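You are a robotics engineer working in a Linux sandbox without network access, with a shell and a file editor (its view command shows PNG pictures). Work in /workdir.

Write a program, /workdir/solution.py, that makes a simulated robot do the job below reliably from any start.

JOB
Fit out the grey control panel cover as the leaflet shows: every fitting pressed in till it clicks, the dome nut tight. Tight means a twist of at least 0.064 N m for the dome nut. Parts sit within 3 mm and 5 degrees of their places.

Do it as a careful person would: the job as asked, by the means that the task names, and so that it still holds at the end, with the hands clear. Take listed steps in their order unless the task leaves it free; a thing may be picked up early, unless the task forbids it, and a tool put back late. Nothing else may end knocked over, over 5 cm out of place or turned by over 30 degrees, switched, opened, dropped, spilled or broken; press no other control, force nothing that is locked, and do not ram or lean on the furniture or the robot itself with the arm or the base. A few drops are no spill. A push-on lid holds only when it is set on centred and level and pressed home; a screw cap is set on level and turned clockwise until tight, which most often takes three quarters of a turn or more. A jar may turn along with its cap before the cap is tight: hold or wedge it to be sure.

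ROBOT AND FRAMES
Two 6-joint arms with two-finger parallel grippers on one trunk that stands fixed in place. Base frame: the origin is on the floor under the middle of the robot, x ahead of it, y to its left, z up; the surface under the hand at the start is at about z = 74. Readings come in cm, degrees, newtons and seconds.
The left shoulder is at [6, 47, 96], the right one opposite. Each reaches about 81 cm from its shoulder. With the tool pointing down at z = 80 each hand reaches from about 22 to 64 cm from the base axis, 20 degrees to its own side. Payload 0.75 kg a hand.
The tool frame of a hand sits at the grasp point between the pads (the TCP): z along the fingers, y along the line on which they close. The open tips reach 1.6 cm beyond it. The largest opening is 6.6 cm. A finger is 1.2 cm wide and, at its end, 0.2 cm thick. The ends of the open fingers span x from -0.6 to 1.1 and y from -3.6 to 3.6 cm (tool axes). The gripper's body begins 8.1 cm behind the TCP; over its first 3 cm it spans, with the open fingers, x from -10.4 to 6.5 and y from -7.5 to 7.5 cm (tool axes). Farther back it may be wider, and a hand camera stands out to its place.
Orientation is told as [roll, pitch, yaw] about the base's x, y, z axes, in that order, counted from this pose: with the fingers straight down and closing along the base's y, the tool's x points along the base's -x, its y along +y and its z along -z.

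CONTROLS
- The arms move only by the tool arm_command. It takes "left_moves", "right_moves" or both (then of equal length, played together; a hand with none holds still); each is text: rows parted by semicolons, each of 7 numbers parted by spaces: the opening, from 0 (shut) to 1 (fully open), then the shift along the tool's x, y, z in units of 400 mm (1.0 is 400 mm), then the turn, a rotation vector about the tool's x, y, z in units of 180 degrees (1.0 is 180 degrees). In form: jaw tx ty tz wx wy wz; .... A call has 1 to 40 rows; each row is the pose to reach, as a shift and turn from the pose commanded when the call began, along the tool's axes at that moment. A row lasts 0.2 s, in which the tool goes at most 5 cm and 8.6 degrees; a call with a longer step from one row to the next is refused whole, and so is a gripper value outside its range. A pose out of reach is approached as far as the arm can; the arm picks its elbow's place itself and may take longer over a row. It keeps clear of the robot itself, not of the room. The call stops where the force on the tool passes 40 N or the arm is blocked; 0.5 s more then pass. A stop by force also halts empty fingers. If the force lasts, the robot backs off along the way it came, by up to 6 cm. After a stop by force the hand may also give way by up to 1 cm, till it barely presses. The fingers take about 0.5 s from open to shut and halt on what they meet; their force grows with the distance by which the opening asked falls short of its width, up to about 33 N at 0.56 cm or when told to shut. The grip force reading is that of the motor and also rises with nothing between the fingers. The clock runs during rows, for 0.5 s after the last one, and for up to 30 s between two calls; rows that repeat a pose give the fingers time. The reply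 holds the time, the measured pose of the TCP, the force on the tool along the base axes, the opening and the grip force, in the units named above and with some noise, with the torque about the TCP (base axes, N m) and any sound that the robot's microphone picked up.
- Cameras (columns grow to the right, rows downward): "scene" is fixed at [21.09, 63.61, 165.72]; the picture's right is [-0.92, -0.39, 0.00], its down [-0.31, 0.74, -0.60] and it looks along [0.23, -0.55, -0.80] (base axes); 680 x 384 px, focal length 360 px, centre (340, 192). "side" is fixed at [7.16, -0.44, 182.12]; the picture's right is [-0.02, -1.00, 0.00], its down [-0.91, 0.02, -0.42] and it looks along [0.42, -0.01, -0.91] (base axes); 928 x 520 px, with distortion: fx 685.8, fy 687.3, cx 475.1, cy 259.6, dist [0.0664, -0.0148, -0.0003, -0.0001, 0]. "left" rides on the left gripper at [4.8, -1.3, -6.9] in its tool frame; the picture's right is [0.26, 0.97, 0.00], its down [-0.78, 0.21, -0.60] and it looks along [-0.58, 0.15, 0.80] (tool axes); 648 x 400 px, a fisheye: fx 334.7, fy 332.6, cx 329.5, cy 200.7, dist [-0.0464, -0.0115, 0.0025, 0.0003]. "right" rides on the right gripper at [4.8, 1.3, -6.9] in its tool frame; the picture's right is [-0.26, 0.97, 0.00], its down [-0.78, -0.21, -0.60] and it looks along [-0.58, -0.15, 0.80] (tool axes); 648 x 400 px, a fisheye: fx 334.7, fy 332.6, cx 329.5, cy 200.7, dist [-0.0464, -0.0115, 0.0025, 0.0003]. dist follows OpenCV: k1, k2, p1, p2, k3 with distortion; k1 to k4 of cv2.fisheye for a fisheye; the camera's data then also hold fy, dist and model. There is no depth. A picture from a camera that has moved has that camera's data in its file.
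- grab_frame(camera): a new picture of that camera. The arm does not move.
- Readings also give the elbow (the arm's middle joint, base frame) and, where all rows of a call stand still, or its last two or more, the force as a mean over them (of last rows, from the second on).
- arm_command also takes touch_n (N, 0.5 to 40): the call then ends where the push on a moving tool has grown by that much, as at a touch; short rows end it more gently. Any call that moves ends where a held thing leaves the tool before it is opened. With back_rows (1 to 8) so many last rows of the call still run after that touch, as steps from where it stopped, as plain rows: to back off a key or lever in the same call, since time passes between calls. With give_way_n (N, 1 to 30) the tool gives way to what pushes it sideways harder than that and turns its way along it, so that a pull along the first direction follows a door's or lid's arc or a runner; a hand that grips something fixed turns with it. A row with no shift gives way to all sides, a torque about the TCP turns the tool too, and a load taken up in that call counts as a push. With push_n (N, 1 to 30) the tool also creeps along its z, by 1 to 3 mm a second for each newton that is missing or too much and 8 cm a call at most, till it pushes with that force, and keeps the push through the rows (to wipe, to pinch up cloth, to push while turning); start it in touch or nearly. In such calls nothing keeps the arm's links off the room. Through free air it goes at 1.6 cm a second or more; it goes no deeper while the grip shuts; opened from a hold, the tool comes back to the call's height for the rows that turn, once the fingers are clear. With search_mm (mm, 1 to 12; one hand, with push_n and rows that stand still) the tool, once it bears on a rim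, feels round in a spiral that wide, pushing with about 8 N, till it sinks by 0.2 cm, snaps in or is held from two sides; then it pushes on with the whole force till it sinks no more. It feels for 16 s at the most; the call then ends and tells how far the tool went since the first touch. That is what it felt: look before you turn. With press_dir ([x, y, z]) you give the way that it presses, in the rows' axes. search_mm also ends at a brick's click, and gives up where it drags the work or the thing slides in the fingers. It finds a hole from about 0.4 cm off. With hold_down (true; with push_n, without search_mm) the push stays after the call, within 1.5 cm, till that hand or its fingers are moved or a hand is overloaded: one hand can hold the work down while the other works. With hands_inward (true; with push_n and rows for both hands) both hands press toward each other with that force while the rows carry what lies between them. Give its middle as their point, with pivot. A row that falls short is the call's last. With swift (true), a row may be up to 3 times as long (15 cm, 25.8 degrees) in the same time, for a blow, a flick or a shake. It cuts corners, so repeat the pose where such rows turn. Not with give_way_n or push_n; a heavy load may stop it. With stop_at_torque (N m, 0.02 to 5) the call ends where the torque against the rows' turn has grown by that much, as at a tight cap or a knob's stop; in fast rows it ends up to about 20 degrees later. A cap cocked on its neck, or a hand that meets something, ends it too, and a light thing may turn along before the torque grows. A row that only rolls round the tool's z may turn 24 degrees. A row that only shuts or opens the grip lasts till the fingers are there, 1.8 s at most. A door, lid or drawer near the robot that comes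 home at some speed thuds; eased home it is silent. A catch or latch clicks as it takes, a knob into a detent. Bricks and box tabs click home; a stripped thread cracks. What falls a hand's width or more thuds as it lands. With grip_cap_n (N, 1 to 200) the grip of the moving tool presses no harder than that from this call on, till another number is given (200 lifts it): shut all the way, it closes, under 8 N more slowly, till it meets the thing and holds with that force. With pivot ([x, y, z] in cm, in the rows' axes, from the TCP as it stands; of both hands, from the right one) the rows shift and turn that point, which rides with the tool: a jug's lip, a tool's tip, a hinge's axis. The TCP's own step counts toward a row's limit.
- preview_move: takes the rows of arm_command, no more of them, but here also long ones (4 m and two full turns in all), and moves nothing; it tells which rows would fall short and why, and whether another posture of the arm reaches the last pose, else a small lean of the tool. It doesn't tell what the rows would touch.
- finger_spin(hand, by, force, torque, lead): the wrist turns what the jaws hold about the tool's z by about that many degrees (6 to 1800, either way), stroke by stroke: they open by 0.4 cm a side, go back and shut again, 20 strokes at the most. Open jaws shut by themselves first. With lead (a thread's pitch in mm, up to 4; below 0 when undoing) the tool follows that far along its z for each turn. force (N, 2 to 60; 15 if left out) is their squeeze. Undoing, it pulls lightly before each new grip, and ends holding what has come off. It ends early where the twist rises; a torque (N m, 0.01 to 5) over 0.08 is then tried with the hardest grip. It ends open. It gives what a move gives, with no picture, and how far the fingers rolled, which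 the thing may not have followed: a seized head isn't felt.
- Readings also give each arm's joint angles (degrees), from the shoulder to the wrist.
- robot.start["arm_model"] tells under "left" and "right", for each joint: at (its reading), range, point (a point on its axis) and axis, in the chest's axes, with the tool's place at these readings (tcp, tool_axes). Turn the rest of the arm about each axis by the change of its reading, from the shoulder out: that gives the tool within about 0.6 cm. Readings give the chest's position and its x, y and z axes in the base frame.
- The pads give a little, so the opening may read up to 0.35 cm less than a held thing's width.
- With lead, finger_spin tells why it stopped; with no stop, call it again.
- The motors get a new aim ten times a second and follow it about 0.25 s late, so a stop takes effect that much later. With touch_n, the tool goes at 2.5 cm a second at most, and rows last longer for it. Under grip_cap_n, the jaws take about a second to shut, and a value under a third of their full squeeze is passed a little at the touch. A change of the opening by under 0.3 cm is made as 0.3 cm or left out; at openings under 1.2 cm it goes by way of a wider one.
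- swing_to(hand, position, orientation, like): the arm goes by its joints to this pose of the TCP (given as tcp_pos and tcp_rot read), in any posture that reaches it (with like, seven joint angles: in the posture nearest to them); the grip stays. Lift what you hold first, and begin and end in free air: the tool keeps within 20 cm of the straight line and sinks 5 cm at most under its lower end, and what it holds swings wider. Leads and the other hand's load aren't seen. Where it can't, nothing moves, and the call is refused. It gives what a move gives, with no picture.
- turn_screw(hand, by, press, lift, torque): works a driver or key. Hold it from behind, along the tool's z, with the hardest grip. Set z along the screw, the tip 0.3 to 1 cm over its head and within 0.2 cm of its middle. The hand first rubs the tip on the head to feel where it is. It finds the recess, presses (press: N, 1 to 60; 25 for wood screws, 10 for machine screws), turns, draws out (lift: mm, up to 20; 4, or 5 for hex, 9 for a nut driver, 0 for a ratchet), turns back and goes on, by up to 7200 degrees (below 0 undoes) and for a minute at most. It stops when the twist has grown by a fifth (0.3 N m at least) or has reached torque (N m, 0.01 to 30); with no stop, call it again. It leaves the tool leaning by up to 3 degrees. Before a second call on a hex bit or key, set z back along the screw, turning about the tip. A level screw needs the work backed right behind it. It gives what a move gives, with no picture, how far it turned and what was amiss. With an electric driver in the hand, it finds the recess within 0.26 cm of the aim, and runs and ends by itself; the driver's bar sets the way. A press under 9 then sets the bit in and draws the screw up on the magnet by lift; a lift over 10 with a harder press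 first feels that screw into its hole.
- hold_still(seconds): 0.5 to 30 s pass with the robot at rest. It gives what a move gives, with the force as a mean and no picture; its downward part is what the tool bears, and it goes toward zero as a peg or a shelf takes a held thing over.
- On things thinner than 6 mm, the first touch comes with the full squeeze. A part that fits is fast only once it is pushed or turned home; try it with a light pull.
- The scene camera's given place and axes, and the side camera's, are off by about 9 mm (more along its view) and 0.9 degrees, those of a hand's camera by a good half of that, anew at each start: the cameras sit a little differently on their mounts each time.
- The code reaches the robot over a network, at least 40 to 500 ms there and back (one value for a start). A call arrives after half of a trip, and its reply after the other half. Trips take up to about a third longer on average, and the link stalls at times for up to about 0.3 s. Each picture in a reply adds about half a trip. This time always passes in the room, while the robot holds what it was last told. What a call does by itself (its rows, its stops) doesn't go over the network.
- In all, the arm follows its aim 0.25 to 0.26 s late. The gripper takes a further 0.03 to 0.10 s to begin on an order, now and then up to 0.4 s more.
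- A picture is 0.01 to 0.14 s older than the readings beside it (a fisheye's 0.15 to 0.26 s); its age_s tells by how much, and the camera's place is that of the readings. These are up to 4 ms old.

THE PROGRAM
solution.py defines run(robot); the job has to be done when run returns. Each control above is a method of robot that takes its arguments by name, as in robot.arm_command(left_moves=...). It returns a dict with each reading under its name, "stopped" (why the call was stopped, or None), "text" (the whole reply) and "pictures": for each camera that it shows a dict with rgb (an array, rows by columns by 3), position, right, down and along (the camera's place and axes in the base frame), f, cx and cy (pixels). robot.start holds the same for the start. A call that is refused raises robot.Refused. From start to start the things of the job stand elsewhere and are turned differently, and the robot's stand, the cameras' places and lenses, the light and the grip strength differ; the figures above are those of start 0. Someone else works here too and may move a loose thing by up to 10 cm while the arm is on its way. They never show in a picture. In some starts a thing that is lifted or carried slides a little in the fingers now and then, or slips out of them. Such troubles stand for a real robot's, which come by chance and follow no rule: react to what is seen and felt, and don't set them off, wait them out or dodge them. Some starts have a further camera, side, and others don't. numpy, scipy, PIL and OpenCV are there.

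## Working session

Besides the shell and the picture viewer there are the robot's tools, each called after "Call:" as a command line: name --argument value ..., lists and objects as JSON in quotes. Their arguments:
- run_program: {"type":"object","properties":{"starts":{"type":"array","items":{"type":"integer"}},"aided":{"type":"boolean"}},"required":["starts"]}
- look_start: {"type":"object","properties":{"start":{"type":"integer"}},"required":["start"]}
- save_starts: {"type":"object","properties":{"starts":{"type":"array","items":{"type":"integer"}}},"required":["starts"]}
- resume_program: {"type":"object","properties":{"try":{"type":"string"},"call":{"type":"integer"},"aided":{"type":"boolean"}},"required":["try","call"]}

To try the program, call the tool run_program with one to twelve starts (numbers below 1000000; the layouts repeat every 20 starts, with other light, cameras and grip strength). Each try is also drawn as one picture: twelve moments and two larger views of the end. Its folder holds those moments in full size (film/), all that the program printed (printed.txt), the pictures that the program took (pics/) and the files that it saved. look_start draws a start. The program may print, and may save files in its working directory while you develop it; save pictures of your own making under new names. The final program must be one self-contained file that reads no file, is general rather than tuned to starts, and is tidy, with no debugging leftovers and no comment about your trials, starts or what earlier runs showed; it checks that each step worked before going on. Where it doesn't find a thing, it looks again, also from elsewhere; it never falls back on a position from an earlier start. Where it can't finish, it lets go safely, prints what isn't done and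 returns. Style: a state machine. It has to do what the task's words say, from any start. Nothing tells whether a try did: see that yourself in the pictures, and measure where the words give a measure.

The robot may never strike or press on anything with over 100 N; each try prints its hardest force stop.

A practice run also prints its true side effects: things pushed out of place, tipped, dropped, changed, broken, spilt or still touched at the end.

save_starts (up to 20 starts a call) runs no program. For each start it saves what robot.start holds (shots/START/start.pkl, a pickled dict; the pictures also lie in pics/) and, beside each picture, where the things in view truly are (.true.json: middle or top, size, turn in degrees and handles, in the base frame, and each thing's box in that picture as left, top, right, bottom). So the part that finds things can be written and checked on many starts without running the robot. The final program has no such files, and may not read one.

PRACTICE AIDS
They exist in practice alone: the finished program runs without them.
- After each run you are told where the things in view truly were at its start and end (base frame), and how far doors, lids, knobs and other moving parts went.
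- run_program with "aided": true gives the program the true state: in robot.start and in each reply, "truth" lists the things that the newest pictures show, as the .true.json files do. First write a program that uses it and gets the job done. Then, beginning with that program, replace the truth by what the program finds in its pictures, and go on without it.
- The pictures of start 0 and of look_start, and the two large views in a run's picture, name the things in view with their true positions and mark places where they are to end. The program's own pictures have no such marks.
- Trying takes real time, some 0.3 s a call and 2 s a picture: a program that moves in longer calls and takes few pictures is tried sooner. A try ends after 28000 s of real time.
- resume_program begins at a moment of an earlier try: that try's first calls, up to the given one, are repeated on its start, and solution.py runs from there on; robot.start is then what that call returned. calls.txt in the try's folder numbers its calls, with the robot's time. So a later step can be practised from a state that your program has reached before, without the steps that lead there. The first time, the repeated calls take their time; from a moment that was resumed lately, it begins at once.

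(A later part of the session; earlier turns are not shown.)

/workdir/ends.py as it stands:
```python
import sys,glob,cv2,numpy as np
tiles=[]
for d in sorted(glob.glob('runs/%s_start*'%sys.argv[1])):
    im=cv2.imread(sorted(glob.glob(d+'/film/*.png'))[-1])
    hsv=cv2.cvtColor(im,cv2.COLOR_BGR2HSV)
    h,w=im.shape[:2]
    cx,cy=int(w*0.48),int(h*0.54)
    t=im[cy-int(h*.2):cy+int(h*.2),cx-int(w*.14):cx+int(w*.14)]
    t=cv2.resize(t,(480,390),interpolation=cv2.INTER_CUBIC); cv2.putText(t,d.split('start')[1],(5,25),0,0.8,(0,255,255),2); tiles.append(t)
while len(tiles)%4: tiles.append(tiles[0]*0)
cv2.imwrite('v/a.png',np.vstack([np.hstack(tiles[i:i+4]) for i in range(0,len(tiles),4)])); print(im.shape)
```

Call:
run_program --starts '[244,245,246,247,248,249,250,251,257,258,259,260]'

```text
start 244: the program ran to its end; ended at 1051 s after 549 calls; force stops 0; side effects: none; picture: runs/045_start244/film.png
truly, at the start (base frame, cm): stop collar middle [50.2, -37.4, 76.2], turned -80.0 degrees; display bezel middle [48.1, 43.9, 76.2], turned -77.0 degrees; vent grille middle [50.4, 33.7, 76.2], turned -77.0 degrees; vent grille middle [55.9, -24.0, 76.2], turned -80.0 degrees; lamp lens middle [48.7, -23.8, 76.4], turned -80.0 degrees; lamp lens middle [43.9, 30.6, 76.4], turned -77.0 degrees; lamp lens middle [42.7, 36.0, 76.4], turned -77.0 degrees; push key middle [38.6, 30.4, 76.2], turned -77.0 degrees; push key middle [43.7, -25.7, 76.2], turned -80.0 degrees; rubber grommet middle [41.2, 42.8, 76.2], turned -77.0 degrees; rubber grommet middle [49.8, -29.7, 76.2], turned -80.0 degrees; cable gland middle [36.7, 36.7, 76.5], turned -77.0 degrees; push rivet middle [33.8, 28.8, 76.0], turned -77.0 degrees; push rivet middle [32.5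, 33.7, 76.0], turned -77.0 degrees; push rivet middle [38.7, -26.1, 76.0], turned -80.0 degrees; push rivet middle [39.6, -31.1, 76.0], turned -80.0 degrees
truly, at the end (base frame, cm): stop collar middle [48.1, -4.0, 79.2], turned -85.0 degrees; display bezel middle [58.7, 5.0, 79.2], turned -90.0 degrees; vent grille middle [58.7, 14.5, 79.2], turned -90.0 degrees; vent grille middle [58.7, -4.5, 79.2], turned -91.0 degrees; lamp lens middle [52.7, 9.5, 79.4], turned -29.0 degrees; lamp lens middle [52.7, 5.0, 79.4], turned -90.0 degrees; lamp lens middle [52.7, 0.5, 79.4], turned -130.0 degrees; push key middle [47.1, 7.6, 79.2], turned -90.0 degrees; push key middle [47.1, 2.4, 79.3], turned -90.0 degrees; rubber grommet middle [53.3, 18.5, 79.3], turned -97.0 degrees; rubber grommet middle [53.3, -8.5, 79.3], turned -62.0 degrees; cable gland middle [48.1, 14.0, 79.5], turned -90.0 degrees; push rivet middle [61.1, 19.8, 79.1], turned -40.0 degrees; push rivet middle [45.5, 19.8, 79.1], turned -90.0 degrees; push rivet middle [61.1, -9.8, 79.1], turned -62.0 degrees; push rivet middle [45.5, -9.8, 79.1], turned -60.0 degrees
The gland has sprung out; pressing it in again.
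All fittings are in and the dome nut is tight.

start 245: the program ran to its end; ended at 1117 s after 541 calls; force stops 1, the hardest at 40 N; side effects: none; picture: runs/045_start245/film.png
truly, at the start (base frame, cm): stop collar middle [41.7, -37.7, 76.2], turned -109.0 degrees; display bezel middle [54.0, 42.9, 76.2], turned -86.0 degrees; vent grille middle [54.7, 32.5, 76.2], turned -86.0 degrees; vent grille middle [53.2, -28.7, 76.2], turned -109.0 degrees; lamp lens middle [47.1, -25.0, 76.4], turned -109.0 degrees; lamp lens middle [47.8, 30.5, 76.4], turned -86.0 degrees; lamp lens middle [47.4, 36.0, 76.4], turned -86.0 degrees; push key middle [42.5, 31.1, 76.2], turned -86.0 degrees; push key middle [41.7, -24.3, 76.2], turned -109.0 degrees; rubber grommet middle [47.0, 43.0, 76.2], turned -86.0 degrees; rubber grommet middle [45.1, -30.7, 76.2], turned -109.0 degrees; cable gland middle [41.6, 37.6, 76.5], turned -86.0 degrees; push rivet middle [37.5, 30.3, 76.0], turned -86.0 degrees; push rivet middle [37.0, 35.2, 76.0], turned -86.0 degrees; push rivet middle [37.2, -22.2, 76.0], turned -109.0 degrees; push rivet middle [35.6, -26.9, 76.0], turned -109.0 degrees
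truly, at the end (base frame, cm): stop collar middle [48.0, -3.9, 79.2], turned -90.0 degrees; display bezel middle [58.6, 5.1, 79.2], turned -90.0 degrees; vent grille middle [58.6, 14.6, 79.2], turned -90.0 degrees; vent grille middle [58.6, -4.4, 79.2], turned -90.0 degrees; lamp lens middle [52.6, 9.6, 79.4], turned -60.0 degrees; lamp lens middle [52.6, 5.1, 79.4], turned -110.0 degrees; lamp lens middle [52.6, 0.6, 79.4], turned -103.0 degrees; push key middle [47.0, 7.7, 79.2], turned -90.0 degrees; push key middle [47.0, 2.4, 79.2], turned -90.0 degrees; rubber grommet middle [53.2, 18.6, 79.3], turned -98.0 degrees; rubber grommet middle [53.2, -8.4, 79.3], turned -82.0 degrees; cable gland middle [48.0, 14.1, 79.6], turned -90.0 degrees; push rivet middle [61.0, 19.9, 79.1], turned -110.0 degrees; push rivet middle [45.4, 19.9, 79.1], turned -99.0 degrees; push rivet middle [61.0, -9.7, 79.1], turned -80.0 degrees; push rivet middle [45.4, -9.7, 79.1], turned -100.0 degrees
The gland has sprung out; pressing it in again.
All fittings are in and the dome nut is tight.

start 246: the program ran to its end; ended at 1226 s after 567 calls; force stops 0; side effects: none; picture: runs/045_start246/film.png
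truly, at the start (base frame, cm): stop collar middle [52.0, -35.9, 76.2], turned -91.0 degrees; display bezel middle [55.4, 46.9, 76.2], turned -77.0 degrees; vent grille middle [57.7, 36.6, 76.2], turned -77.0 degrees; vent grille middle [60.2, -23.9, 76.2], turned -91.0 degrees; lamp lens middle [53.3, -22.2, 76.4], turned -91.0 degrees; lamp lens middle [51.2, 33.7, 76.4], turned -77.0 degrees; lamp lens middle [50.0, 39.0, 76.4], turned -77.0 degrees; push key middle [45.8, 33.5, 76.2], turned -77.0 degrees; push key middle [47.9, -23.1, 76.2], turned -91.0 degrees; rubber grommet middle [48.5, 45.9, 76.2], turned -77.0 degrees; rubber grommet middle [53.1, -28.2, 76.2], turned -91.0 degrees; cable gland middle [44.0, 39.8, 76.5], turned -77.0 degrees; push rivet middle [41.0, 31.9, 76.0], turned -77.0 degrees; push rivet middle [39.7, 36.8, 76.0], turned -77.0 degrees; push rivet middle [43.0, -22.5, 76.0], turned -91.0 degrees; push rivet middle [42.8, -27.5, 76.0], turned -91.0 degrees
truly, at the end (base frame, cm): stop collar middle [48.1, -3.9, 79.2], turned -92.0 degrees; display bezel middle [58.7, 5.0, 79.2], turned -90.0 degrees; vent grille middle [58.7, 14.5, 79.2], turned -90.0 degrees; vent grille middle [58.7, -4.5, 79.2], turned -90.0 degrees; lamp lens middle [52.7, 9.5, 79.4], turned -41.0 degrees; lamp lens middle [52.7, 5.0, 79.4], turned -100.0 degrees; lamp lens middle [52.7, 0.5, 79.4], turned -129.0 degrees; push key middle [47.1, 7.6, 79.2], turned -90.0 degrees; push key middle [47.1, 2.5, 79.3], turned -90.0 degrees; rubber grommet middle [53.3, 18.5, 79.3], turned -108.0 degrees; rubber grommet middle [53.3, -8.5, 79.3], turned -74.0 degrees; cable gland middle [48.1, 14.1, 79.5], turned -90.0 degrees; push rivet middle [61.1, 19.8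, 79.1], turned -80.0 degrees; push rivet middle [45.5, 19.8, 79.1], turned -100.0 degrees; push rivet middle [61.1, -9.8, 79.1], turned -64.0 degrees; push rivet middle [45.5, -9.8, 79.1], turned -79.0 degrees
The gland has sprung out; pressing it in again.
All fittings are in and the dome nut is tight.

start 247: the program ran to its end; ended at 1291 s after 613 calls; force stops 0; side effects: none; picture: runs/045_start247/film.png
truly, at the start (base frame, cm): stop collar middle [59.8, -36.8, 76.2], turned -93.0 degrees; display bezel middle [59.3, 42.1, 76.2], turned -92.0 degrees; vent grille middle [59.0, 31.6, 76.2], turned -92.0 degrees; vent grille middle [68.5, -25.1, 76.2], turned -93.0 degrees; lamp lens middle [61.6, -23.2, 76.4], turned -93.0 degrees; lamp lens middle [51.9, 30.3, 76.4], turned -92.0 degrees; lamp lens middle [52.1, 35.8, 76.4], turned -92.0 degrees; push key middle [46.7, 31.4, 76.2], turned -92.0 degrees; push key middle [56.2, -23.9, 76.2], turned -93.0 degrees; rubber grommet middle [52.3, 42.8, 76.2], turned -92.0 degrees; rubber grommet middle [61.2, -29.2, 76.2], turned -93.0 degrees; cable gland middle [46.5, 38.0, 76.5], turned -92.0 degrees; push rivet middle [41.7, 31.1, 76.0], turned -92.0 degrees; push rivet middle [41.6, 36.1, 76.0], turned -92.0 degrees; push rivet middle [51.2, -23.1, 76.0], turned -93.0 degrees; push rivet middle [51.0, -28.1, 76.0], turned -93.0 degrees
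truly, at the end (base frame, cm): stop collar middle [48.1, -4.0, 79.2], turned -89.0 degrees; display bezel middle [58.7, 5.0, 79.2], turned -90.0 degrees; vent grille middle [58.8, 14.5, 79.2], turned -90.0 degrees; vent grille middle [58.7, -4.5, 79.2], turned -91.0 degrees; lamp lens middle [52.8, 9.5, 79.4], turned -39.0 degrees; lamp lens middle [52.7, 5.0, 79.4], turned -109.0 degrees; lamp lens middle [52.7, 0.5, 79.4], turned -130.0 degrees; push key middle [47.1, 7.6, 79.2], turned -90.0 degrees; push key middle [47.1, 2.4, 79.2], turned -90.0 degrees; rubber grommet middle [53.4, 18.5, 79.3], turned -116.0 degrees; rubber grommet middle [53.3, -8.5, 79.3], turned -74.0 degrees; cable gland middle [48.2, 14.0, 79.6], turned -91.0 degrees; push rivet middle [61.2, 19.8, 79.1], turned -91.0 degrees; push rivet middle [45.6, 19.8, 79.1], turned -110.0 degrees; push rivet middle [61.1, -9.8, 79.1], turned -78.0 degrees; push rivet middle [45.5, -9.8, 79.1], turned -70.0 degrees
The gland has sprung out; pressing it in again.
The gland has sprung out; pressing it in again.
All fittings are in and the dome nut is tight.

start 248: the program ran to its end; ended at 1160 s after 571 calls; force stops 1, the hardest at 40 N; side effects: none; picture: runs/045_start248/film.png
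truly, at the start (base frame, cm): stop collar middle [55.9, -39.2, 76.2], turned -79.0 degrees; display bezel middle [63.9, 45.3, 76.2], turned -87.0 degrees; vent grille middle [64.5, 34.8, 76.2], turned -87.0 degrees; vent grille middle [61.4, -25.7, 76.2], turned -79.0 degrees; lamp lens middle [54.3, -25.5, 76.4], turned -79.0 degrees; lamp lens middle [57.6, 32.9, 76.4], turned -87.0 degrees; lamp lens middle [57.3, 38.4, 76.4], turned -87.0 degrees; push key middle [52.3, 33.6, 76.2], turned -87.0 degrees; push key middle [49.3, -27.5, 76.2], turned -79.0 degrees; rubber grommet middle [56.9, 45.4, 76.2], turned -87.0 degrees; rubber grommet middle [55.4, -31.4, 76.2], turned -79.0 degrees; cable gland middle [51.5, 40.1, 76.5], turned -87.0 degrees; push rivet middle [47.3, 32.8, 76.0], turned -87.0 degrees; push rivet middle [46.8, 37.8, 76.0], turned -87.0 degrees; push rivet middle [44.2, -28.0, 76.0], turned -79.0 degrees; push rivet middle [45.2, -32.9, 76.0], turned -79.0 degrees
truly, at the end (base frame, cm): stop collar middle [48.1, -3.9, 79.2], turned -86.0 degrees; display bezel middle [58.7, 5.0, 79.2], turned -90.0 degrees; vent grille middle [58.7, 14.5, 79.2], turned -90.0 degrees; vent grille middle [58.7, -4.5, 79.2], turned -90.0 degrees; lamp lens middle [52.7, 9.5, 79.4], turned -20.0 degrees; lamp lens middle [52.7, 5.0, 79.4], turned -109.0 degrees; lamp lens middle [52.7, 0.5, 79.4], turned -119.0 degrees; push key middle [47.1, 7.7, 79.2], turned -90.0 degrees; push key middle [47.1, 2.4, 79.2], turned -90.0 degrees; rubber grommet middle [53.3, 18.5, 79.3], turned -109.0 degrees; rubber grommet middle [53.3, -8.5, 79.3], turned -74.0 degrees; cable gland middle [48.1, 14.1, 79.6], turned -90.0 degrees; push rivet middle [61.1, 19.8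, 79.1], turned -90.0 degrees; push rivet middle [45.5, 19.9, 79.1], turned -110.0 degrees; push rivet middle [61.1, -9.8, 79.1], turned -44.0 degrees; push rivet middle [45.5, -9.7, 79.1], turned -60.0 degrees
The gland has sprung out; pressing it in again.
All fittings are in and the dome nut is tight.

start 249: the program ran to its end; ended at 1067 s after 599 calls; force stops 1, the hardest at 40 N; side effects: none; picture: runs/045_start249/film.png
truly, at the start (base frame, cm): stop collar middle [56.6, -40.3, 76.2], turned -84.0 degrees; display bezel middle [51.3, 49.9, 76.2], turned -61.0 degrees; vent grille middle [56.3, 40.7, 76.2], turned -61.0 degrees; vent grille middle [63.4, -27.4, 76.2], turned -84.0 degrees; lamp lens middle [56.2, -26.6, 76.4], turned -84.0 degrees; lamp lens middle [50.9, 36.0, 76.4], turned -61.0 degrees; lamp lens middle [48.3, 40.9, 76.4], turned -61.0 degrees; push key middle [45.8, 34.4, 76.2], turned -61.0 degrees; push key middle [51.1, -28.1, 76.2], turned -84.0 degrees; rubber grommet middle [44.9, 47.0, 76.2], turned -61.0 degrees; rubber grommet middle [56.8, -32.5, 76.2], turned -84.0 degrees; cable gland middle [42.3, 39.9, 76.5], turned -61.0 degrees; push rivet middle [41.6, 31.5, 76.0], turned -61.0 degrees; push rivet middle [39.1, 35.8, 76.0], turned -61.0 degrees; push rivet middle [46.0, -28.1, 76.0], turned -84.0 degrees; push rivet middle [46.5, -33.1, 76.0], turned -84.0 degrees
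truly, at the end (base frame, cm): stop collar middle [48.1, -4.0, 79.2], turned -85.0 degrees; display bezel middle [58.7, 5.0, 79.2], turned -90.0 degrees; vent grille middle [58.7, 14.5, 79.2], turned -90.0 degrees; vent grille middle [58.7, -4.5, 79.2], turned -90.0 degrees; lamp lens middle [52.7, 9.5, 79.4], turned -30.0 degrees; lamp lens middle [52.7, 5.0, 79.4], turned -88.0 degrees; lamp lens middle [52.7, 0.5, 79.4], turned -81.0 degrees; push key middle [47.1, 7.7, 79.3], turned -90.0 degrees; push key middle [47.1, 2.4, 79.3], turned -90.0 degrees; rubber grommet middle [53.3, 18.5, 79.3], turned -98.0 degrees; rubber grommet middle [53.3, -8.5, 79.3], turned -66.0 degrees; cable gland middle [48.1, 14.1, 79.5], turned -90.0 degrees; push rivet middle [61.1, 19.8, 79.1], turned -71.0 degrees; push rivet middle [45.5, 19.8, 79.1], turned -80.0 degrees; push rivet middle [61.1, -9.8, 79.1], turned -59.0 degrees; push rivet middle [45.5, -9.8, 79.1], turned -60.0 degrees
The gland has sprung out; pressing it in again.
The gland has sprung out; pressing it in again.
All fittings are in and the dome nut is tight.

start 250: the program ran to its end; ended at 1183 s after 542 calls; force stops 0; side effects: none; picture: runs/045_start250/film.png
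truly, at the start (base frame, cm): stop collar middle [62.7, -39.1, 76.2], turned -91.0 degrees; display bezel middle [51.1, 50.6, 76.2], turned -65.0 degrees; vent grille middle [55.7, 41.1, 76.2], turned -65.0 degrees; vent grille middle [70.9, -27.0, 76.2], turned -91.0 degrees; lamp lens middle [63.9, -25.5, 76.4], turned -91.0 degrees; lamp lens middle [50.0, 36.7, 76.4], turned -65.0 degrees; lamp lens middle [47.6, 41.7, 76.4], turned -65.0 degrees; push key middle [44.8, 35.4, 76.2], turned -65.0 degrees; push key middle [58.6, -26.4, 76.2], turned -91.0 degrees; rubber grommet middle [44.6, 48.0, 76.2], turned -65.0 degrees; rubber grommet middle [63.8, -31.5, 76.2], turned -91.0 degrees; cable gland middle [41.6, 41.1, 76.5], turned -65.0 degrees; push rivet middle [40.5, 32.8, 76.0], turned -65.0 degrees; push rivet middle [38.1, 37.2, 76.0], turned -65.0 degrees; push rivet middle [53.6, -25.9, 76.0], turned -91.0 degrees; push rivet middle [53.5, -30.9, 76.0], turned -91.0 degrees
truly, at the end (base frame, cm): stop collar middle [48.1, -3.9, 79.2], turned -85.0 degrees; display bezel middle [58.7, 5.0, 79.2], turned -90.0 degrees; vent grille middle [58.7, 14.5, 79.2], turned -90.0 degrees; vent grille middle [58.7, -4.5, 79.2], turned -90.0 degrees; lamp lens middle [52.7, 9.5, 79.4], turned -31.0 degrees; lamp lens middle [52.7, 5.0, 79.4], turned -88.0 degrees; lamp lens middle [52.7, 0.5, 79.4], turned -119.0 degrees; push key middle [47.1, 7.6, 79.2], turned -90.0 degrees; push key middle [47.1, 2.5, 79.3], turned -90.0 degrees; rubber grommet middle [53.3, 18.5, 79.3], turned -97.0 degrees; rubber grommet middle [53.3, -8.5, 79.3], turned -72.0 degrees; cable gland middle [48.1, 14.0, 79.6], turned -90.0 degrees; push rivet middle [61.1, 19.8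, 79.1], turned -69.0 degrees; push rivet middle [45.5, 19.8, 79.1], turned -79.0 degrees; push rivet middle [61.1, -9.8, 79.1], turned -78.0 degrees; push rivet middle [45.5, -9.8, 79.1], turned -70.0 degrees
All fittings are in and the dome nut is tight.

start 251: the program ran to its end; ended at 1112 s after 562 calls; force stops 1, the hardest at 40 N; side effects: none; picture: runs/045_start251/film.png
truly, at the start (base frame, cm): stop collar middle [44.0, -35.3, 76.2], turned -96.0 degrees; display bezel middle [56.0, 44.4, 76.2], turned -106.0 degrees; vent grille middle [53.1, 34.3, 76.2], turned -106.0 degrees; vent grille middle [53.2, -24.0, 76.2], turned -96.0 degrees; lamp lens middle [46.4, -21.8, 76.4], turned -96.0 degrees; lamp lens middle [46.0, 34.8, 76.4], turned -106.0 degrees; lamp lens middle [47.5, 40.1, 76.4], turned -106.0 degrees; push key middle [41.2, 37.2, 76.2], turned -106.0 degrees; push key middle [41.0, -22.3, 76.2], turned -96.0 degrees; rubber grommet middle [49.4, 46.8, 76.2], turned -106.0 degrees; rubber grommet middle [45.8, -27.8, 76.2], turned -96.0 degrees; cable gland middle [42.6, 43.5, 76.5], turned -106.0 degrees; push rivet middle [36.2, 38.1, 76.0], turned -106.0 degrees; push rivet middle [37.4, 42.9, 76.0], turned -106.0 degrees; push rivet middle [36.1, -21.3, 76.0], turned -96.0 degrees; push rivet middle [35.6, -26.2, 76.0], turned -96.0 degrees
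truly, at the end (base frame, cm): stop collar middle [48.1, -3.9, 79.2], turned -74.0 degrees; display bezel middle [58.7, 5.0, 79.2], turned -90.0 degrees; vent grille middle [58.7, 14.5, 79.2], turned -90.0 degrees; vent grille middle [58.7, -4.5, 79.2], turned -90.0 degrees; lamp lens middle [52.7, 9.5, 79.4], turned -49.0 degrees; lamp lens middle [52.7, 5.0, 79.4], turned -130.0 degrees; lamp lens middle [52.7, 0.5, 79.4], turned -163.0 degrees; push key middle [47.1, 7.7, 79.2], turned -90.0 degrees; push key middle [47.1, 2.4, 79.2], turned -90.0 degrees; rubber grommet middle [53.3, 18.5, 79.3], turned -143.0 degrees; rubber grommet middle [53.3, -8.5, 79.3], turned -77.0 degrees; cable gland middle [48.1, 14.1, 79.5], turned -90.0 degrees; push rivet middle [61.1, 19.8, 79.1], turned -79.0 degrees; push rivet middle [45.5, 19.8, 79.1], turned -130.0 degrees; push rivet middle [61.1, -9.8, 79.1], turned -78.0 degrees; push rivet middle [45.5, -9.8, 79.1], turned -90.0 degrees
The gland has sprung out; pressing it in again.
The gland has sprung out; pressing it in again.
All fittings are in and the dome nut is tight.

start 257: the program ran to its end; ended at 1087 s after 575 calls; force stops 0; side effects: none; picture: runs/045_start257/film.png
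truly, at the start (base frame, cm): stop collar middle [60.1, -37.4, 76.2], turned -89.0 degrees; display bezel middle [51.9, 45.9, 76.2], turned -103.0 degrees; vent grille middle [49.6, 35.7, 76.2], turned -103.0 degrees; vent grille middle [68.0, -25.1, 76.2], turned -89.0 degrees; lamp lens middle [60.9, -23.7, 76.4], turned -89.0 degrees; lamp lens middle [42.4, 35.7, 76.4], turned -103.0 degrees; lamp lens middle [43.6, 41.1, 76.4], turned -103.0 degrees; push key middle [37.5, 37.9, 76.2], turned -103.0 degrees; push key middle [55.7, -24.8, 76.2], turned -89.0 degrees; rubber grommet middle [45.2, 47.9, 76.2], turned -103.0 degrees; rubber grommet middle [61.0, -29.7, 76.2], turned -89.0 degrees; cable gland middle [38.5, 44.3, 76.5], turned -103.0 degrees; push rivet middle [32.5, 38.5, 76.0], turned -103.0 degrees; push rivet middle [33.4, 43.4, 76.0], turned -103.0 degrees; push rivet middle [50.7, -24.3, 76.0], turned -89.0 degrees; push rivet middle [50.7, -29.3, 76.0], turned -89.0 degrees
truly, at the end (base frame, cm): stop collar middle [48.0, -3.9, 79.2], turned -90.0 degrees; display bezel middle [58.6, 5.1, 79.2], turned -90.0 degrees; vent grille middle [58.6, 14.6, 79.2], turned -90.0 degrees; vent grille middle [58.6, -4.4, 79.2], turned -90.0 degrees; lamp lens middle [52.6, 9.6, 79.4], turned -30.0 degrees; lamp lens middle [52.6, 5.1, 79.4], turned -129.0 degrees; lamp lens middle [52.6, 0.6, 79.4], turned -163.0 degrees; push key middle [47.0, 7.7, 79.2], turned -90.0 degrees; push key middle [47.0, 2.4, 79.2], turned -90.0 degrees; rubber grommet middle [53.2, 18.6, 79.3], turned -142.0 degrees; rubber grommet middle [53.2, -8.4, 79.3], turned -73.0 degrees; cable gland middle [48.0, 14.1, 79.6], turned -90.0 degrees; push rivet middle [61.0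, 19.9, 79.1], turned -70.0 degrees; push rivet middle [45.4, 19.9, 79.1], turned -128.0 degrees; push rivet middle [61.0, -9.7, 79.1], turned -78.0 degrees; push rivet middle [45.4, -9.7, 79.1], turned -70.0 degrees
All fittings are in and the dome nut is tight.

start 258: the program ran to its end; ended at 1268 s after 688 calls; force stops 0; side effects: none; picture: runs/045_start258/film.png
truly, at the start (base frame, cm): stop collar middle [46.8, -38.9, 76.2], turned -64.0 degrees; display bezel middle [59.0, 44.5, 76.2], turned -103.0 degrees; vent grille middle [56.6, 34.3, 76.2], turned -103.0 degrees; vent grille middle [48.7, -24.4, 76.2], turned -64.0 degrees; lamp lens middle [41.7, -26.2, 76.4], turned -64.0 degrees; lamp lens middle [49.4, 34.4, 76.4], turned -103.0 degrees; lamp lens middle [50.7, 39.8, 76.4], turned -103.0 degrees; push key middle [44.5, 36.6, 76.2], turned -103.0 degrees; push key middle [37.4, -29.4, 76.2], turned -64.0 degrees; rubber grommet middle [52.3, 46.6, 76.2], turned -103.0 degrees; rubber grommet middle [44.4, -31.5, 76.2], turned -64.0 degrees; cable gland middle [45.6, 43.0, 76.5], turned -103.0 degrees; push rivet middle [39.5, 37.3, 76.0], turned -103.0 degrees; push rivet middle [40.5, 42.2, 76.0], turned -103.0 degrees; push rivet middle [32.7, -31.1, 76.0], turned -64.0 degrees; push rivet middle [34.9, -35.6, 76.0], turned -64.0 degrees
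truly, at the end (base frame, cm): stop collar middle [48.1, -4.0, 79.2], turned -90.0 degrees; display bezel middle [58.7, 5.0, 79.2], turned -90.0 degrees; vent grille middle [58.7, 14.5, 79.2], turned -90.0 degrees; vent grille middle [58.7, -4.5, 79.2], turned -89.0 degrees; lamp lens middle [52.7, 9.5, 79.4], turned -10.0 degrees; lamp lens middle [52.7, 5.0, 79.4], turned -133.0 degrees; lamp lens middle [52.7, 0.5, 79.4], turned -150.0 degrees; push key middle [47.1, 7.6, 79.2], turned -90.0 degrees; push key middle [47.1, 2.4, 79.2], turned -90.0 degrees; rubber grommet middle [53.3, 18.5, 79.3], turned -129.0 degrees; rubber grommet middle [53.3, -8.5, 79.3], turned -51.0 degrees; cable gland middle [48.1, 14.1, 79.5], turned -90.0 degrees; push rivet middle [61.1, 19.8, 79.1], turned -90.0 degrees; push rivet middle [45.5, 19.8, 79.1], turned -129.0 degrees; push rivet middle [61.1, -9.8, 79.1], turned -89.0 degrees; push rivet middle [45.5, -9.8, 79.1], turned -40.0 degrees
The grille isn't where it was; looking for it.
The grille isn't where it was; looking for it.
The grille isn't where it was; looking for it.
The grille isn't where it was; looking for it.
The grille isn't where it was; looking for it.
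The gland has sprung out; pressing it in again.
The window isn't in the hand; looking for it.
All fittings are in and the dome nut is tight.

start 259: the program ran to its end; ended at 1108 s after 585 calls; force stops 1, the hardest at 42 N; side effects: none; picture: runs/045_start259/film.png
truly, at the start (base frame, cm): stop collar middle [46.6, -39.6, 76.2], turned -93.0 degrees; display bezel middle [62.7, 43.0, 76.2], turned -113.0 degrees; vent grille middle [58.6, 33.4, 76.2], turned -113.0 degrees; vent grille middle [55.3, -27.9, 76.2], turned -93.0 degrees; lamp lens middle [48.4, -26.0, 76.4], turned -93.0 degrees; lamp lens middle [51.6, 34.7, 76.4], turned -113.0 degrees; lamp lens middle [53.7, 39.8, 76.4], turned -113.0 degrees; push key middle [47.1, 37.7, 76.2], turned -113.0 degrees; push key middle [43.1, -26.7, 76.2], turned -93.0 degrees; rubber grommet middle [56.4, 46.2, 76.2], turned -113.0 degrees; rubber grommet middle [48.1, -32.0, 76.2], turned -93.0 degrees; cable gland middle [49.3, 43.8, 76.5], turned -113.0 degrees; push rivet middle [42.3, 39.1, 76.0], turned -113.0 degrees; push rivet middle [44.1, 43.8, 76.0], turned -113.0 degrees; push rivet middle [38.1, -25.9, 76.0], turned -93.0 degrees; push rivet middle [37.8, -30.9, 76.0], turned -93.0 degrees
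truly, at the end (base frame, cm): stop collar middle [48.1, -3.9, 79.2], turned -86.0 degrees; display bezel middle [58.7, 5.0, 79.2], turned -90.0 degrees; vent grille middle [58.7, 14.5, 79.2], turned -90.0 degrees; vent grille middle [58.7, -4.5, 79.2], turned -91.0 degrees; lamp lens middle [52.7, 9.5, 79.4], turned -38.0 degrees; lamp lens middle [52.7, 5.0, 79.4], turned -140.0 degrees; lamp lens middle [52.7, 0.5, 79.4], turned -163.0 degrees; push key middle [47.1, 7.7, 79.2], turned -90.0 degrees; push key middle [47.1, 2.4, 79.3], turned -90.0 degrees; rubber grommet middle [53.3, 18.5, 79.3], turned -143.0 degrees; rubber grommet middle [53.3, -8.5, 79.3], turned -71.0 degrees; cable gland middle [48.1, 14.1, 79.6], turned -90.0 degrees; push rivet middle [61.1, 19.8, 79.1], turned -129.0 degrees; push rivet middle [45.5, 19.8, 79.1], turned -140.0 degrees; push rivet middle [61.1, -9.8, 79.1], turned -65.0 degrees; push rivet middle [45.5, -9.8, 79.1], turned -80.0 degrees
The bezel won't go in as it is held; taking it afresh.
The gland has sprung out; pressing it in again.
All fittings are in and the dome nut is tight.

start 260: the program ran to its end; ended at 1681 s after 792 calls; force stops 4, the hardest at 40 N; side effects: none; picture: runs/045_start260/film.png
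truly, at the start (base frame, cm): stop collar middle [51.7, -39.3, 76.2], turned -89.0 degrees; display bezel middle [58.4, 46.4, 76.2], turned -90.0 degrees; vent grille middle [58.3, 35.9, 76.2], turned -90.0 degrees; vent grille middle [59.4, -26.9, 76.2], turned -89.0 degrees; lamp lens middle [52.3, -25.6, 76.4], turned -89.0 degrees; lamp lens middle [51.3, 34.5, 76.4], turned -90.0 degrees; lamp lens middle [51.4, 40.0, 76.4], turned -90.0 degrees; push key middle [46.0, 35.5, 76.2], turned -90.0 degrees; push key middle [47.1, -26.8, 76.2], turned -89.0 degrees; rubber grommet middle [51.4, 47.0, 76.2], turned -90.0 degrees; rubber grommet middle [52.5, -31.6, 76.2], turned -89.0 degrees; cable gland middle [45.7, 42.0, 76.5], turned -90.0 degrees; push rivet middle [41.0, 35.1, 76.0], turned -90.0 degrees; push rivet middle [40.9, 40.1, 76.0], turned -90.0 degrees; push rivet middle [42.0, -26.4, 76.0], turned -89.0 degrees; push rivet middle [42.2, -31.4, 76.0], turned -89.0 degrees
truly, at the end (base frame, cm): stop collar middle [48.1, -4.0, 79.2], turned -85.0 degrees; display bezel middle [58.7, 5.0, 79.2], turned -90.0 degrees; vent grille middle [58.7, 14.5, 79.2], turned -90.0 degrees; vent grille middle [58.7, -4.5, 79.2], turned -90.0 degrees; lamp lens middle [52.7, 9.5, 79.4], turned -31.0 degrees; lamp lens middle [52.7, 5.0, 79.4], turned -120.0 degrees; lamp lens middle [52.7, 0.5, 79.4], turned -140.0 degrees; push key middle [47.1, 7.7, 79.2], turned -90.0 degrees; push key middle [47.1, 2.4, 79.3], turned -90.0 degrees; rubber grommet middle [53.3, 18.5, 79.3], turned -123.0 degrees; rubber grommet middle [53.3, -8.5, 79.3], turned -73.0 degrees; cable gland middle [48.1, 14.0, 79.6], turned -91.0 degrees; push rivet middle [61.1, 19.8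, 79.1], turned -99.0 degrees; push rivet middle [45.5, 19.8, 79.1], turned -108.0 degrees; push rivet middle [61.1, -9.8, 79.1], turned -70.0 degrees; push rivet middle [45.5, -9.8, 79.1], turned -71.0 degrees
The gland has sprung out; pressing it in again.
The gland has sprung out; pressing it in again.
The gland has sprung out; pressing it in again.
The gland has sprung out; pressing it in again.
The gland has sprung out; pressing it in again.
The gland has sprung out; pressing it in again.
The gland has sprung out; pressing it in again.
All fittings are in and the dome nut is tight.
```

```bash
cd /workdir && cmp solution.py bak/final_045.py && echo same && python3 ends.py 045 && ls -la v/a.png && wc -l solution.py
```

```text
same
(400, 640, 3)
-rw-r--r-- 1 agent agent 2642877 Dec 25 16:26 v/a.png
1931 solution.py
```

View /workdir/v/a.png

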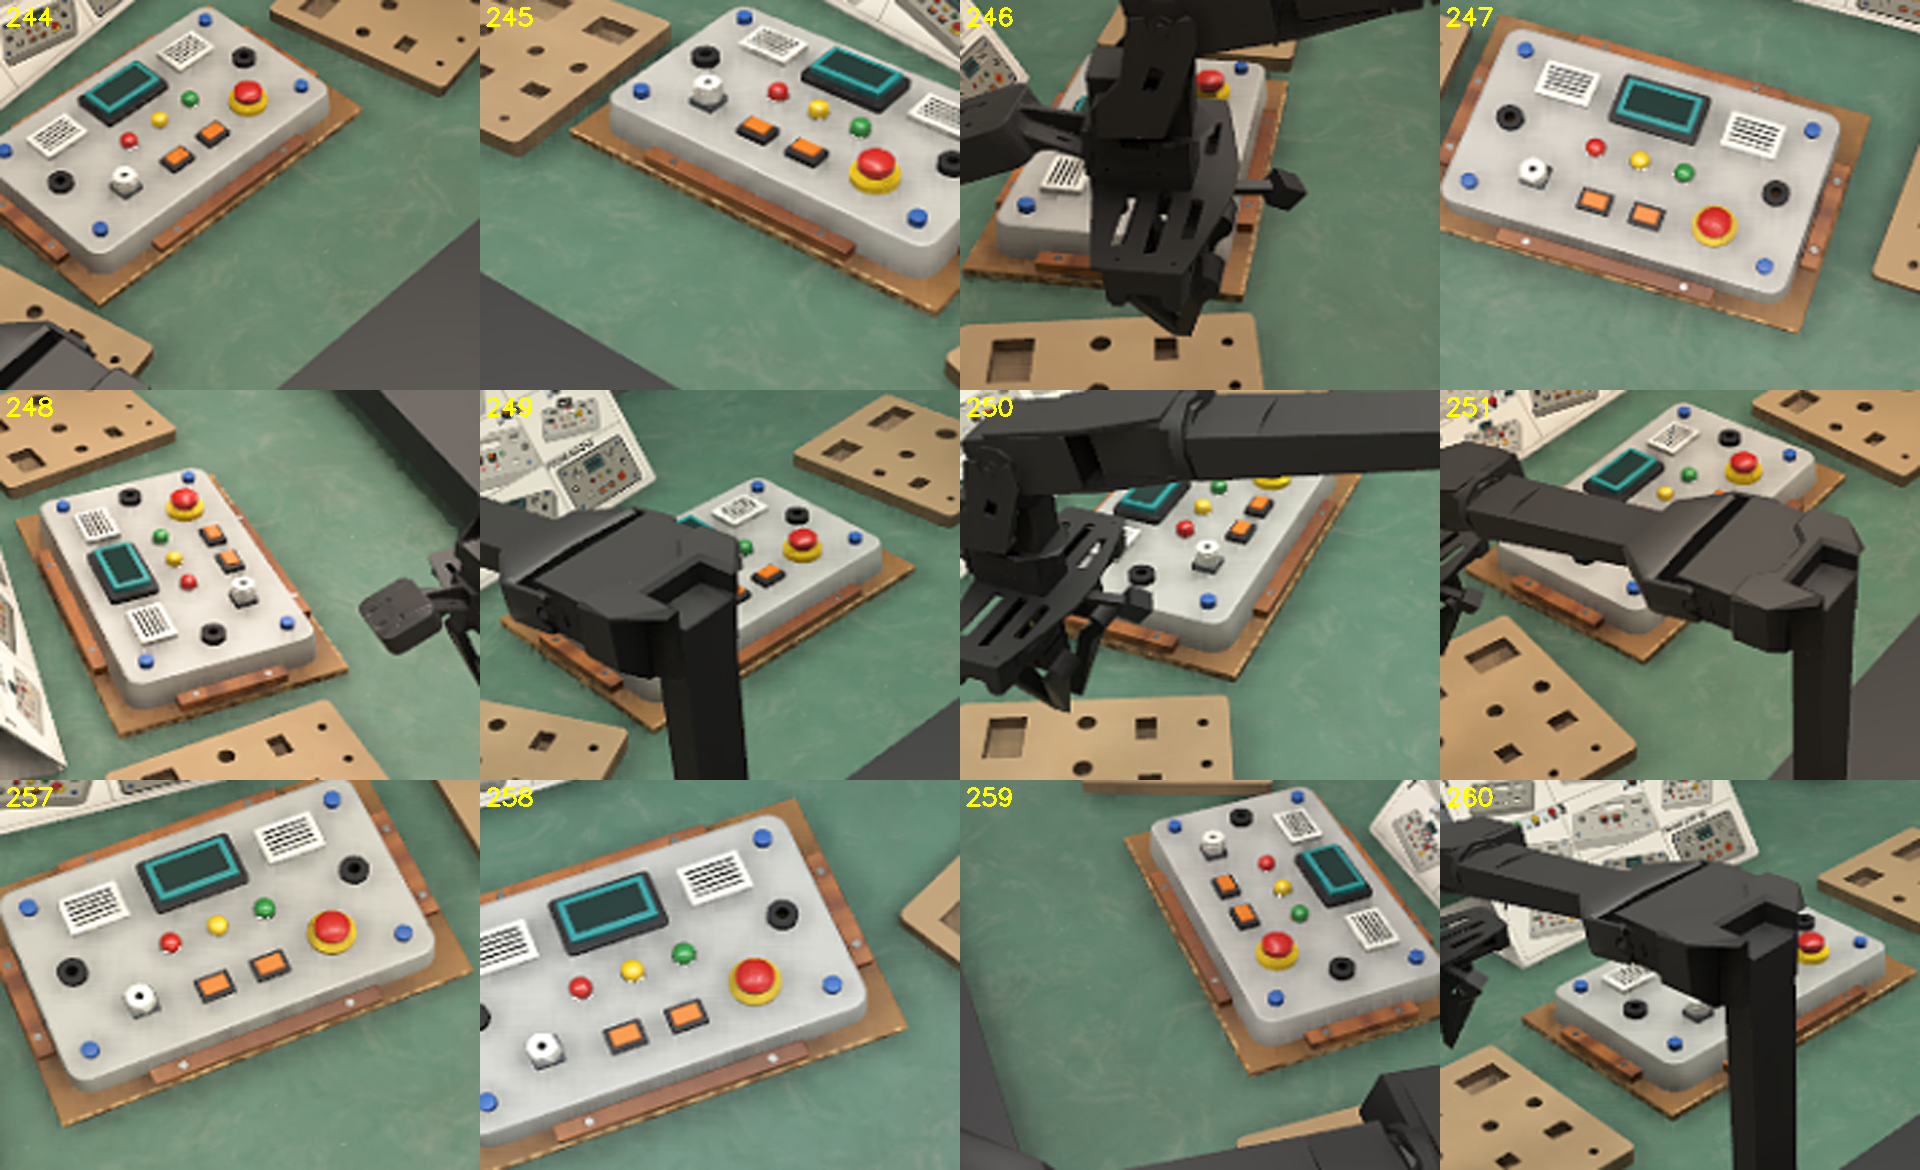

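```bash
cd /workdir && cat ends.py; ls -d tries/045* 2>/dev/null | head -20; ls | head -60
```

```text
import sys,glob,cv2,numpy as np
tiles=[]
for d in sorted(glob.glob('runs/%s_start*'%sys.argv[1])):
    im=cv2.imread(sorted(glob.glob(d+'/film/*.png'))[-1])
    hsv=cv2.cvtColor(im,cv2.COLOR_BGR2HSV)
    h,w=im.shape[:2]
    cx,cy=int(w*0.48),int(h*0.54)
    t=im[cy-int(h*.2):cy+int(h*.2),cx-int(w*.14):cx+int(w*.14)]
    t=cv2.resize(t,(480,390),interpolation=cv2.INTER_CUBIC); cv2.putText(t,d.split('start')[1],(5,25),0,0.8,(0,255,255),2); tiles.append(t)
while len(tiles)%4: tiles.append(tiles[0]*0)
cv2.imwrite('v/a.png',np.vstack([np.hstack(tiles[i:i+4]) for i in range(0,len(tiles),4)])); print(im.shape)
F.json
P.json
P2.json
__pycache__
att.pkl
att_old.pkl
ba.py
bak
bias.py
build.py
cal.py
cam.py
cmp.py
collect.py
dev.py
dr.py
dropx.py
drv.py
e1.py
ed.py
ends.py
exp.py
far.pkl
final.py
fing.py
fit0.py
hands.pkl
kd.py
kin.py
layouts.pkl
lb.sh
lg.sh
lib.py
mont.py
near_032.pkl
new.pkl
nutx.py
nuty.py
o1.txt
o2.txt
old.pkl
pics
plt.py
pmodel.py
probe.py
rec.py
res.sh
rp.py
runs
runs.txt
sc.py
sh2.py
shots
sol_dev.py
solution.py
src
src_v1
start0
t1.py
t10.py
```

```bash
cd /workdir && for s in 246 249 251 260; do d=runs/045_start$s; echo == $d; ls $d; ls $d/film; ls $d/pics | grep png | tail -6; cat $d/printed.txt | tail -12; done
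```

```text
== runs/045_start246
calls.txt
film
film.png
pics
printed.txt
solution.py
00_0s.png
01_37s.png
02_86s.png
03_126s.png
04_187s.png
05_272s.png
06_432s.png
07_597s.png
08_741s.png
09_867s.png
10_1068s.png
11_1226s.png
572_right.png
577_right.png
589_right.png
594_right.png
603_left.png
611_left.png
The gland has sprung out; pressing it in again.
All fittings are in and the dome nut is tight.
== runs/045_start249
calls.txt
film
film.png
pics
printed.txt
solution.py
00_0s.png
01_42s.png
02_75s.png
03_116s.png
04_169s.png
05_244s.png
06_352s.png
07_492s.png
08_688s.png
09_803s.png
10_939s.png
11_1067s.png
603_right.png
610_right.png
621_left.png
628_left.png
646_right.png
653_right.png
The gland has sprung out; pressing it in again.
The gland has sprung out; pressing it in again.
All fittings are in and the dome nut is tight.
== runs/045_start251
calls.txt
film
film.png
pics
printed.txt
solution.py
00_0s.png
01_40s.png
02_83s.png
03_129s.png
04_192s.png
05_274s.png
06_381s.png
07_521s.png
08_719s.png
09_841s.png
10_985s.png
11_1112s.png
561_right.png
566_right.png
578_right.png
586_right.png
595_left.png
603_left.png
The gland has sprung out; pressing it in again.
The gland has sprung out; pressing it in again.
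All fittings are in and the dome nut is tight.
== runs/045_start260
calls.txt
film
film.png
pics
printed.txt
solution.py
00_0s.png
01_57s.png
02_107s.png
03_156s.png
04_251s.png
05_388s.png
06_596s.png
07_781s.png
08_965s.png
09_1127s.png
10_1390s.png
11_1681s.png
806_right.png
818_right.png
823_right.png
832_left.png
835_left.png
842_left.png
The gland has sprung out; pressing it in again.
The gland has sprung out; pressing it in again.
The gland has sprung out; pressing it in again.
The gland has sprung out; pressing it in again.
The gland has sprung out; pressing it in again.
The gland has sprung out; pressing it in again.
The gland has sprung out; pressing it in again.
All fittings are in and the dome nut is tight.
```

```bash
cd /workdir && python3 - <<'E'
import glob,cv2,numpy as np,os
rows=[]
for s in (246,249,251,260):
    d='runs/045_start%d'%s
    ps=sorted(glob.glob(d+'/pics/*.png'),key=lambda p:int(os.path.basename(p).split('_')[0]))[-3:]
    t=[]
    for p in ps:
        im=cv2.imread(p); im=cv2.resize(im,(648,400)); cv2.putText(im,'%d %s'%(s,os.path.basename(p)),(5,25),0,0.7,(0,255,255),2); t.append(im)
    rows.append(np.hstack(t))
cv2.imwrite('v/a.png',np.vstack(rows))
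E
```

```text
(no output)
```

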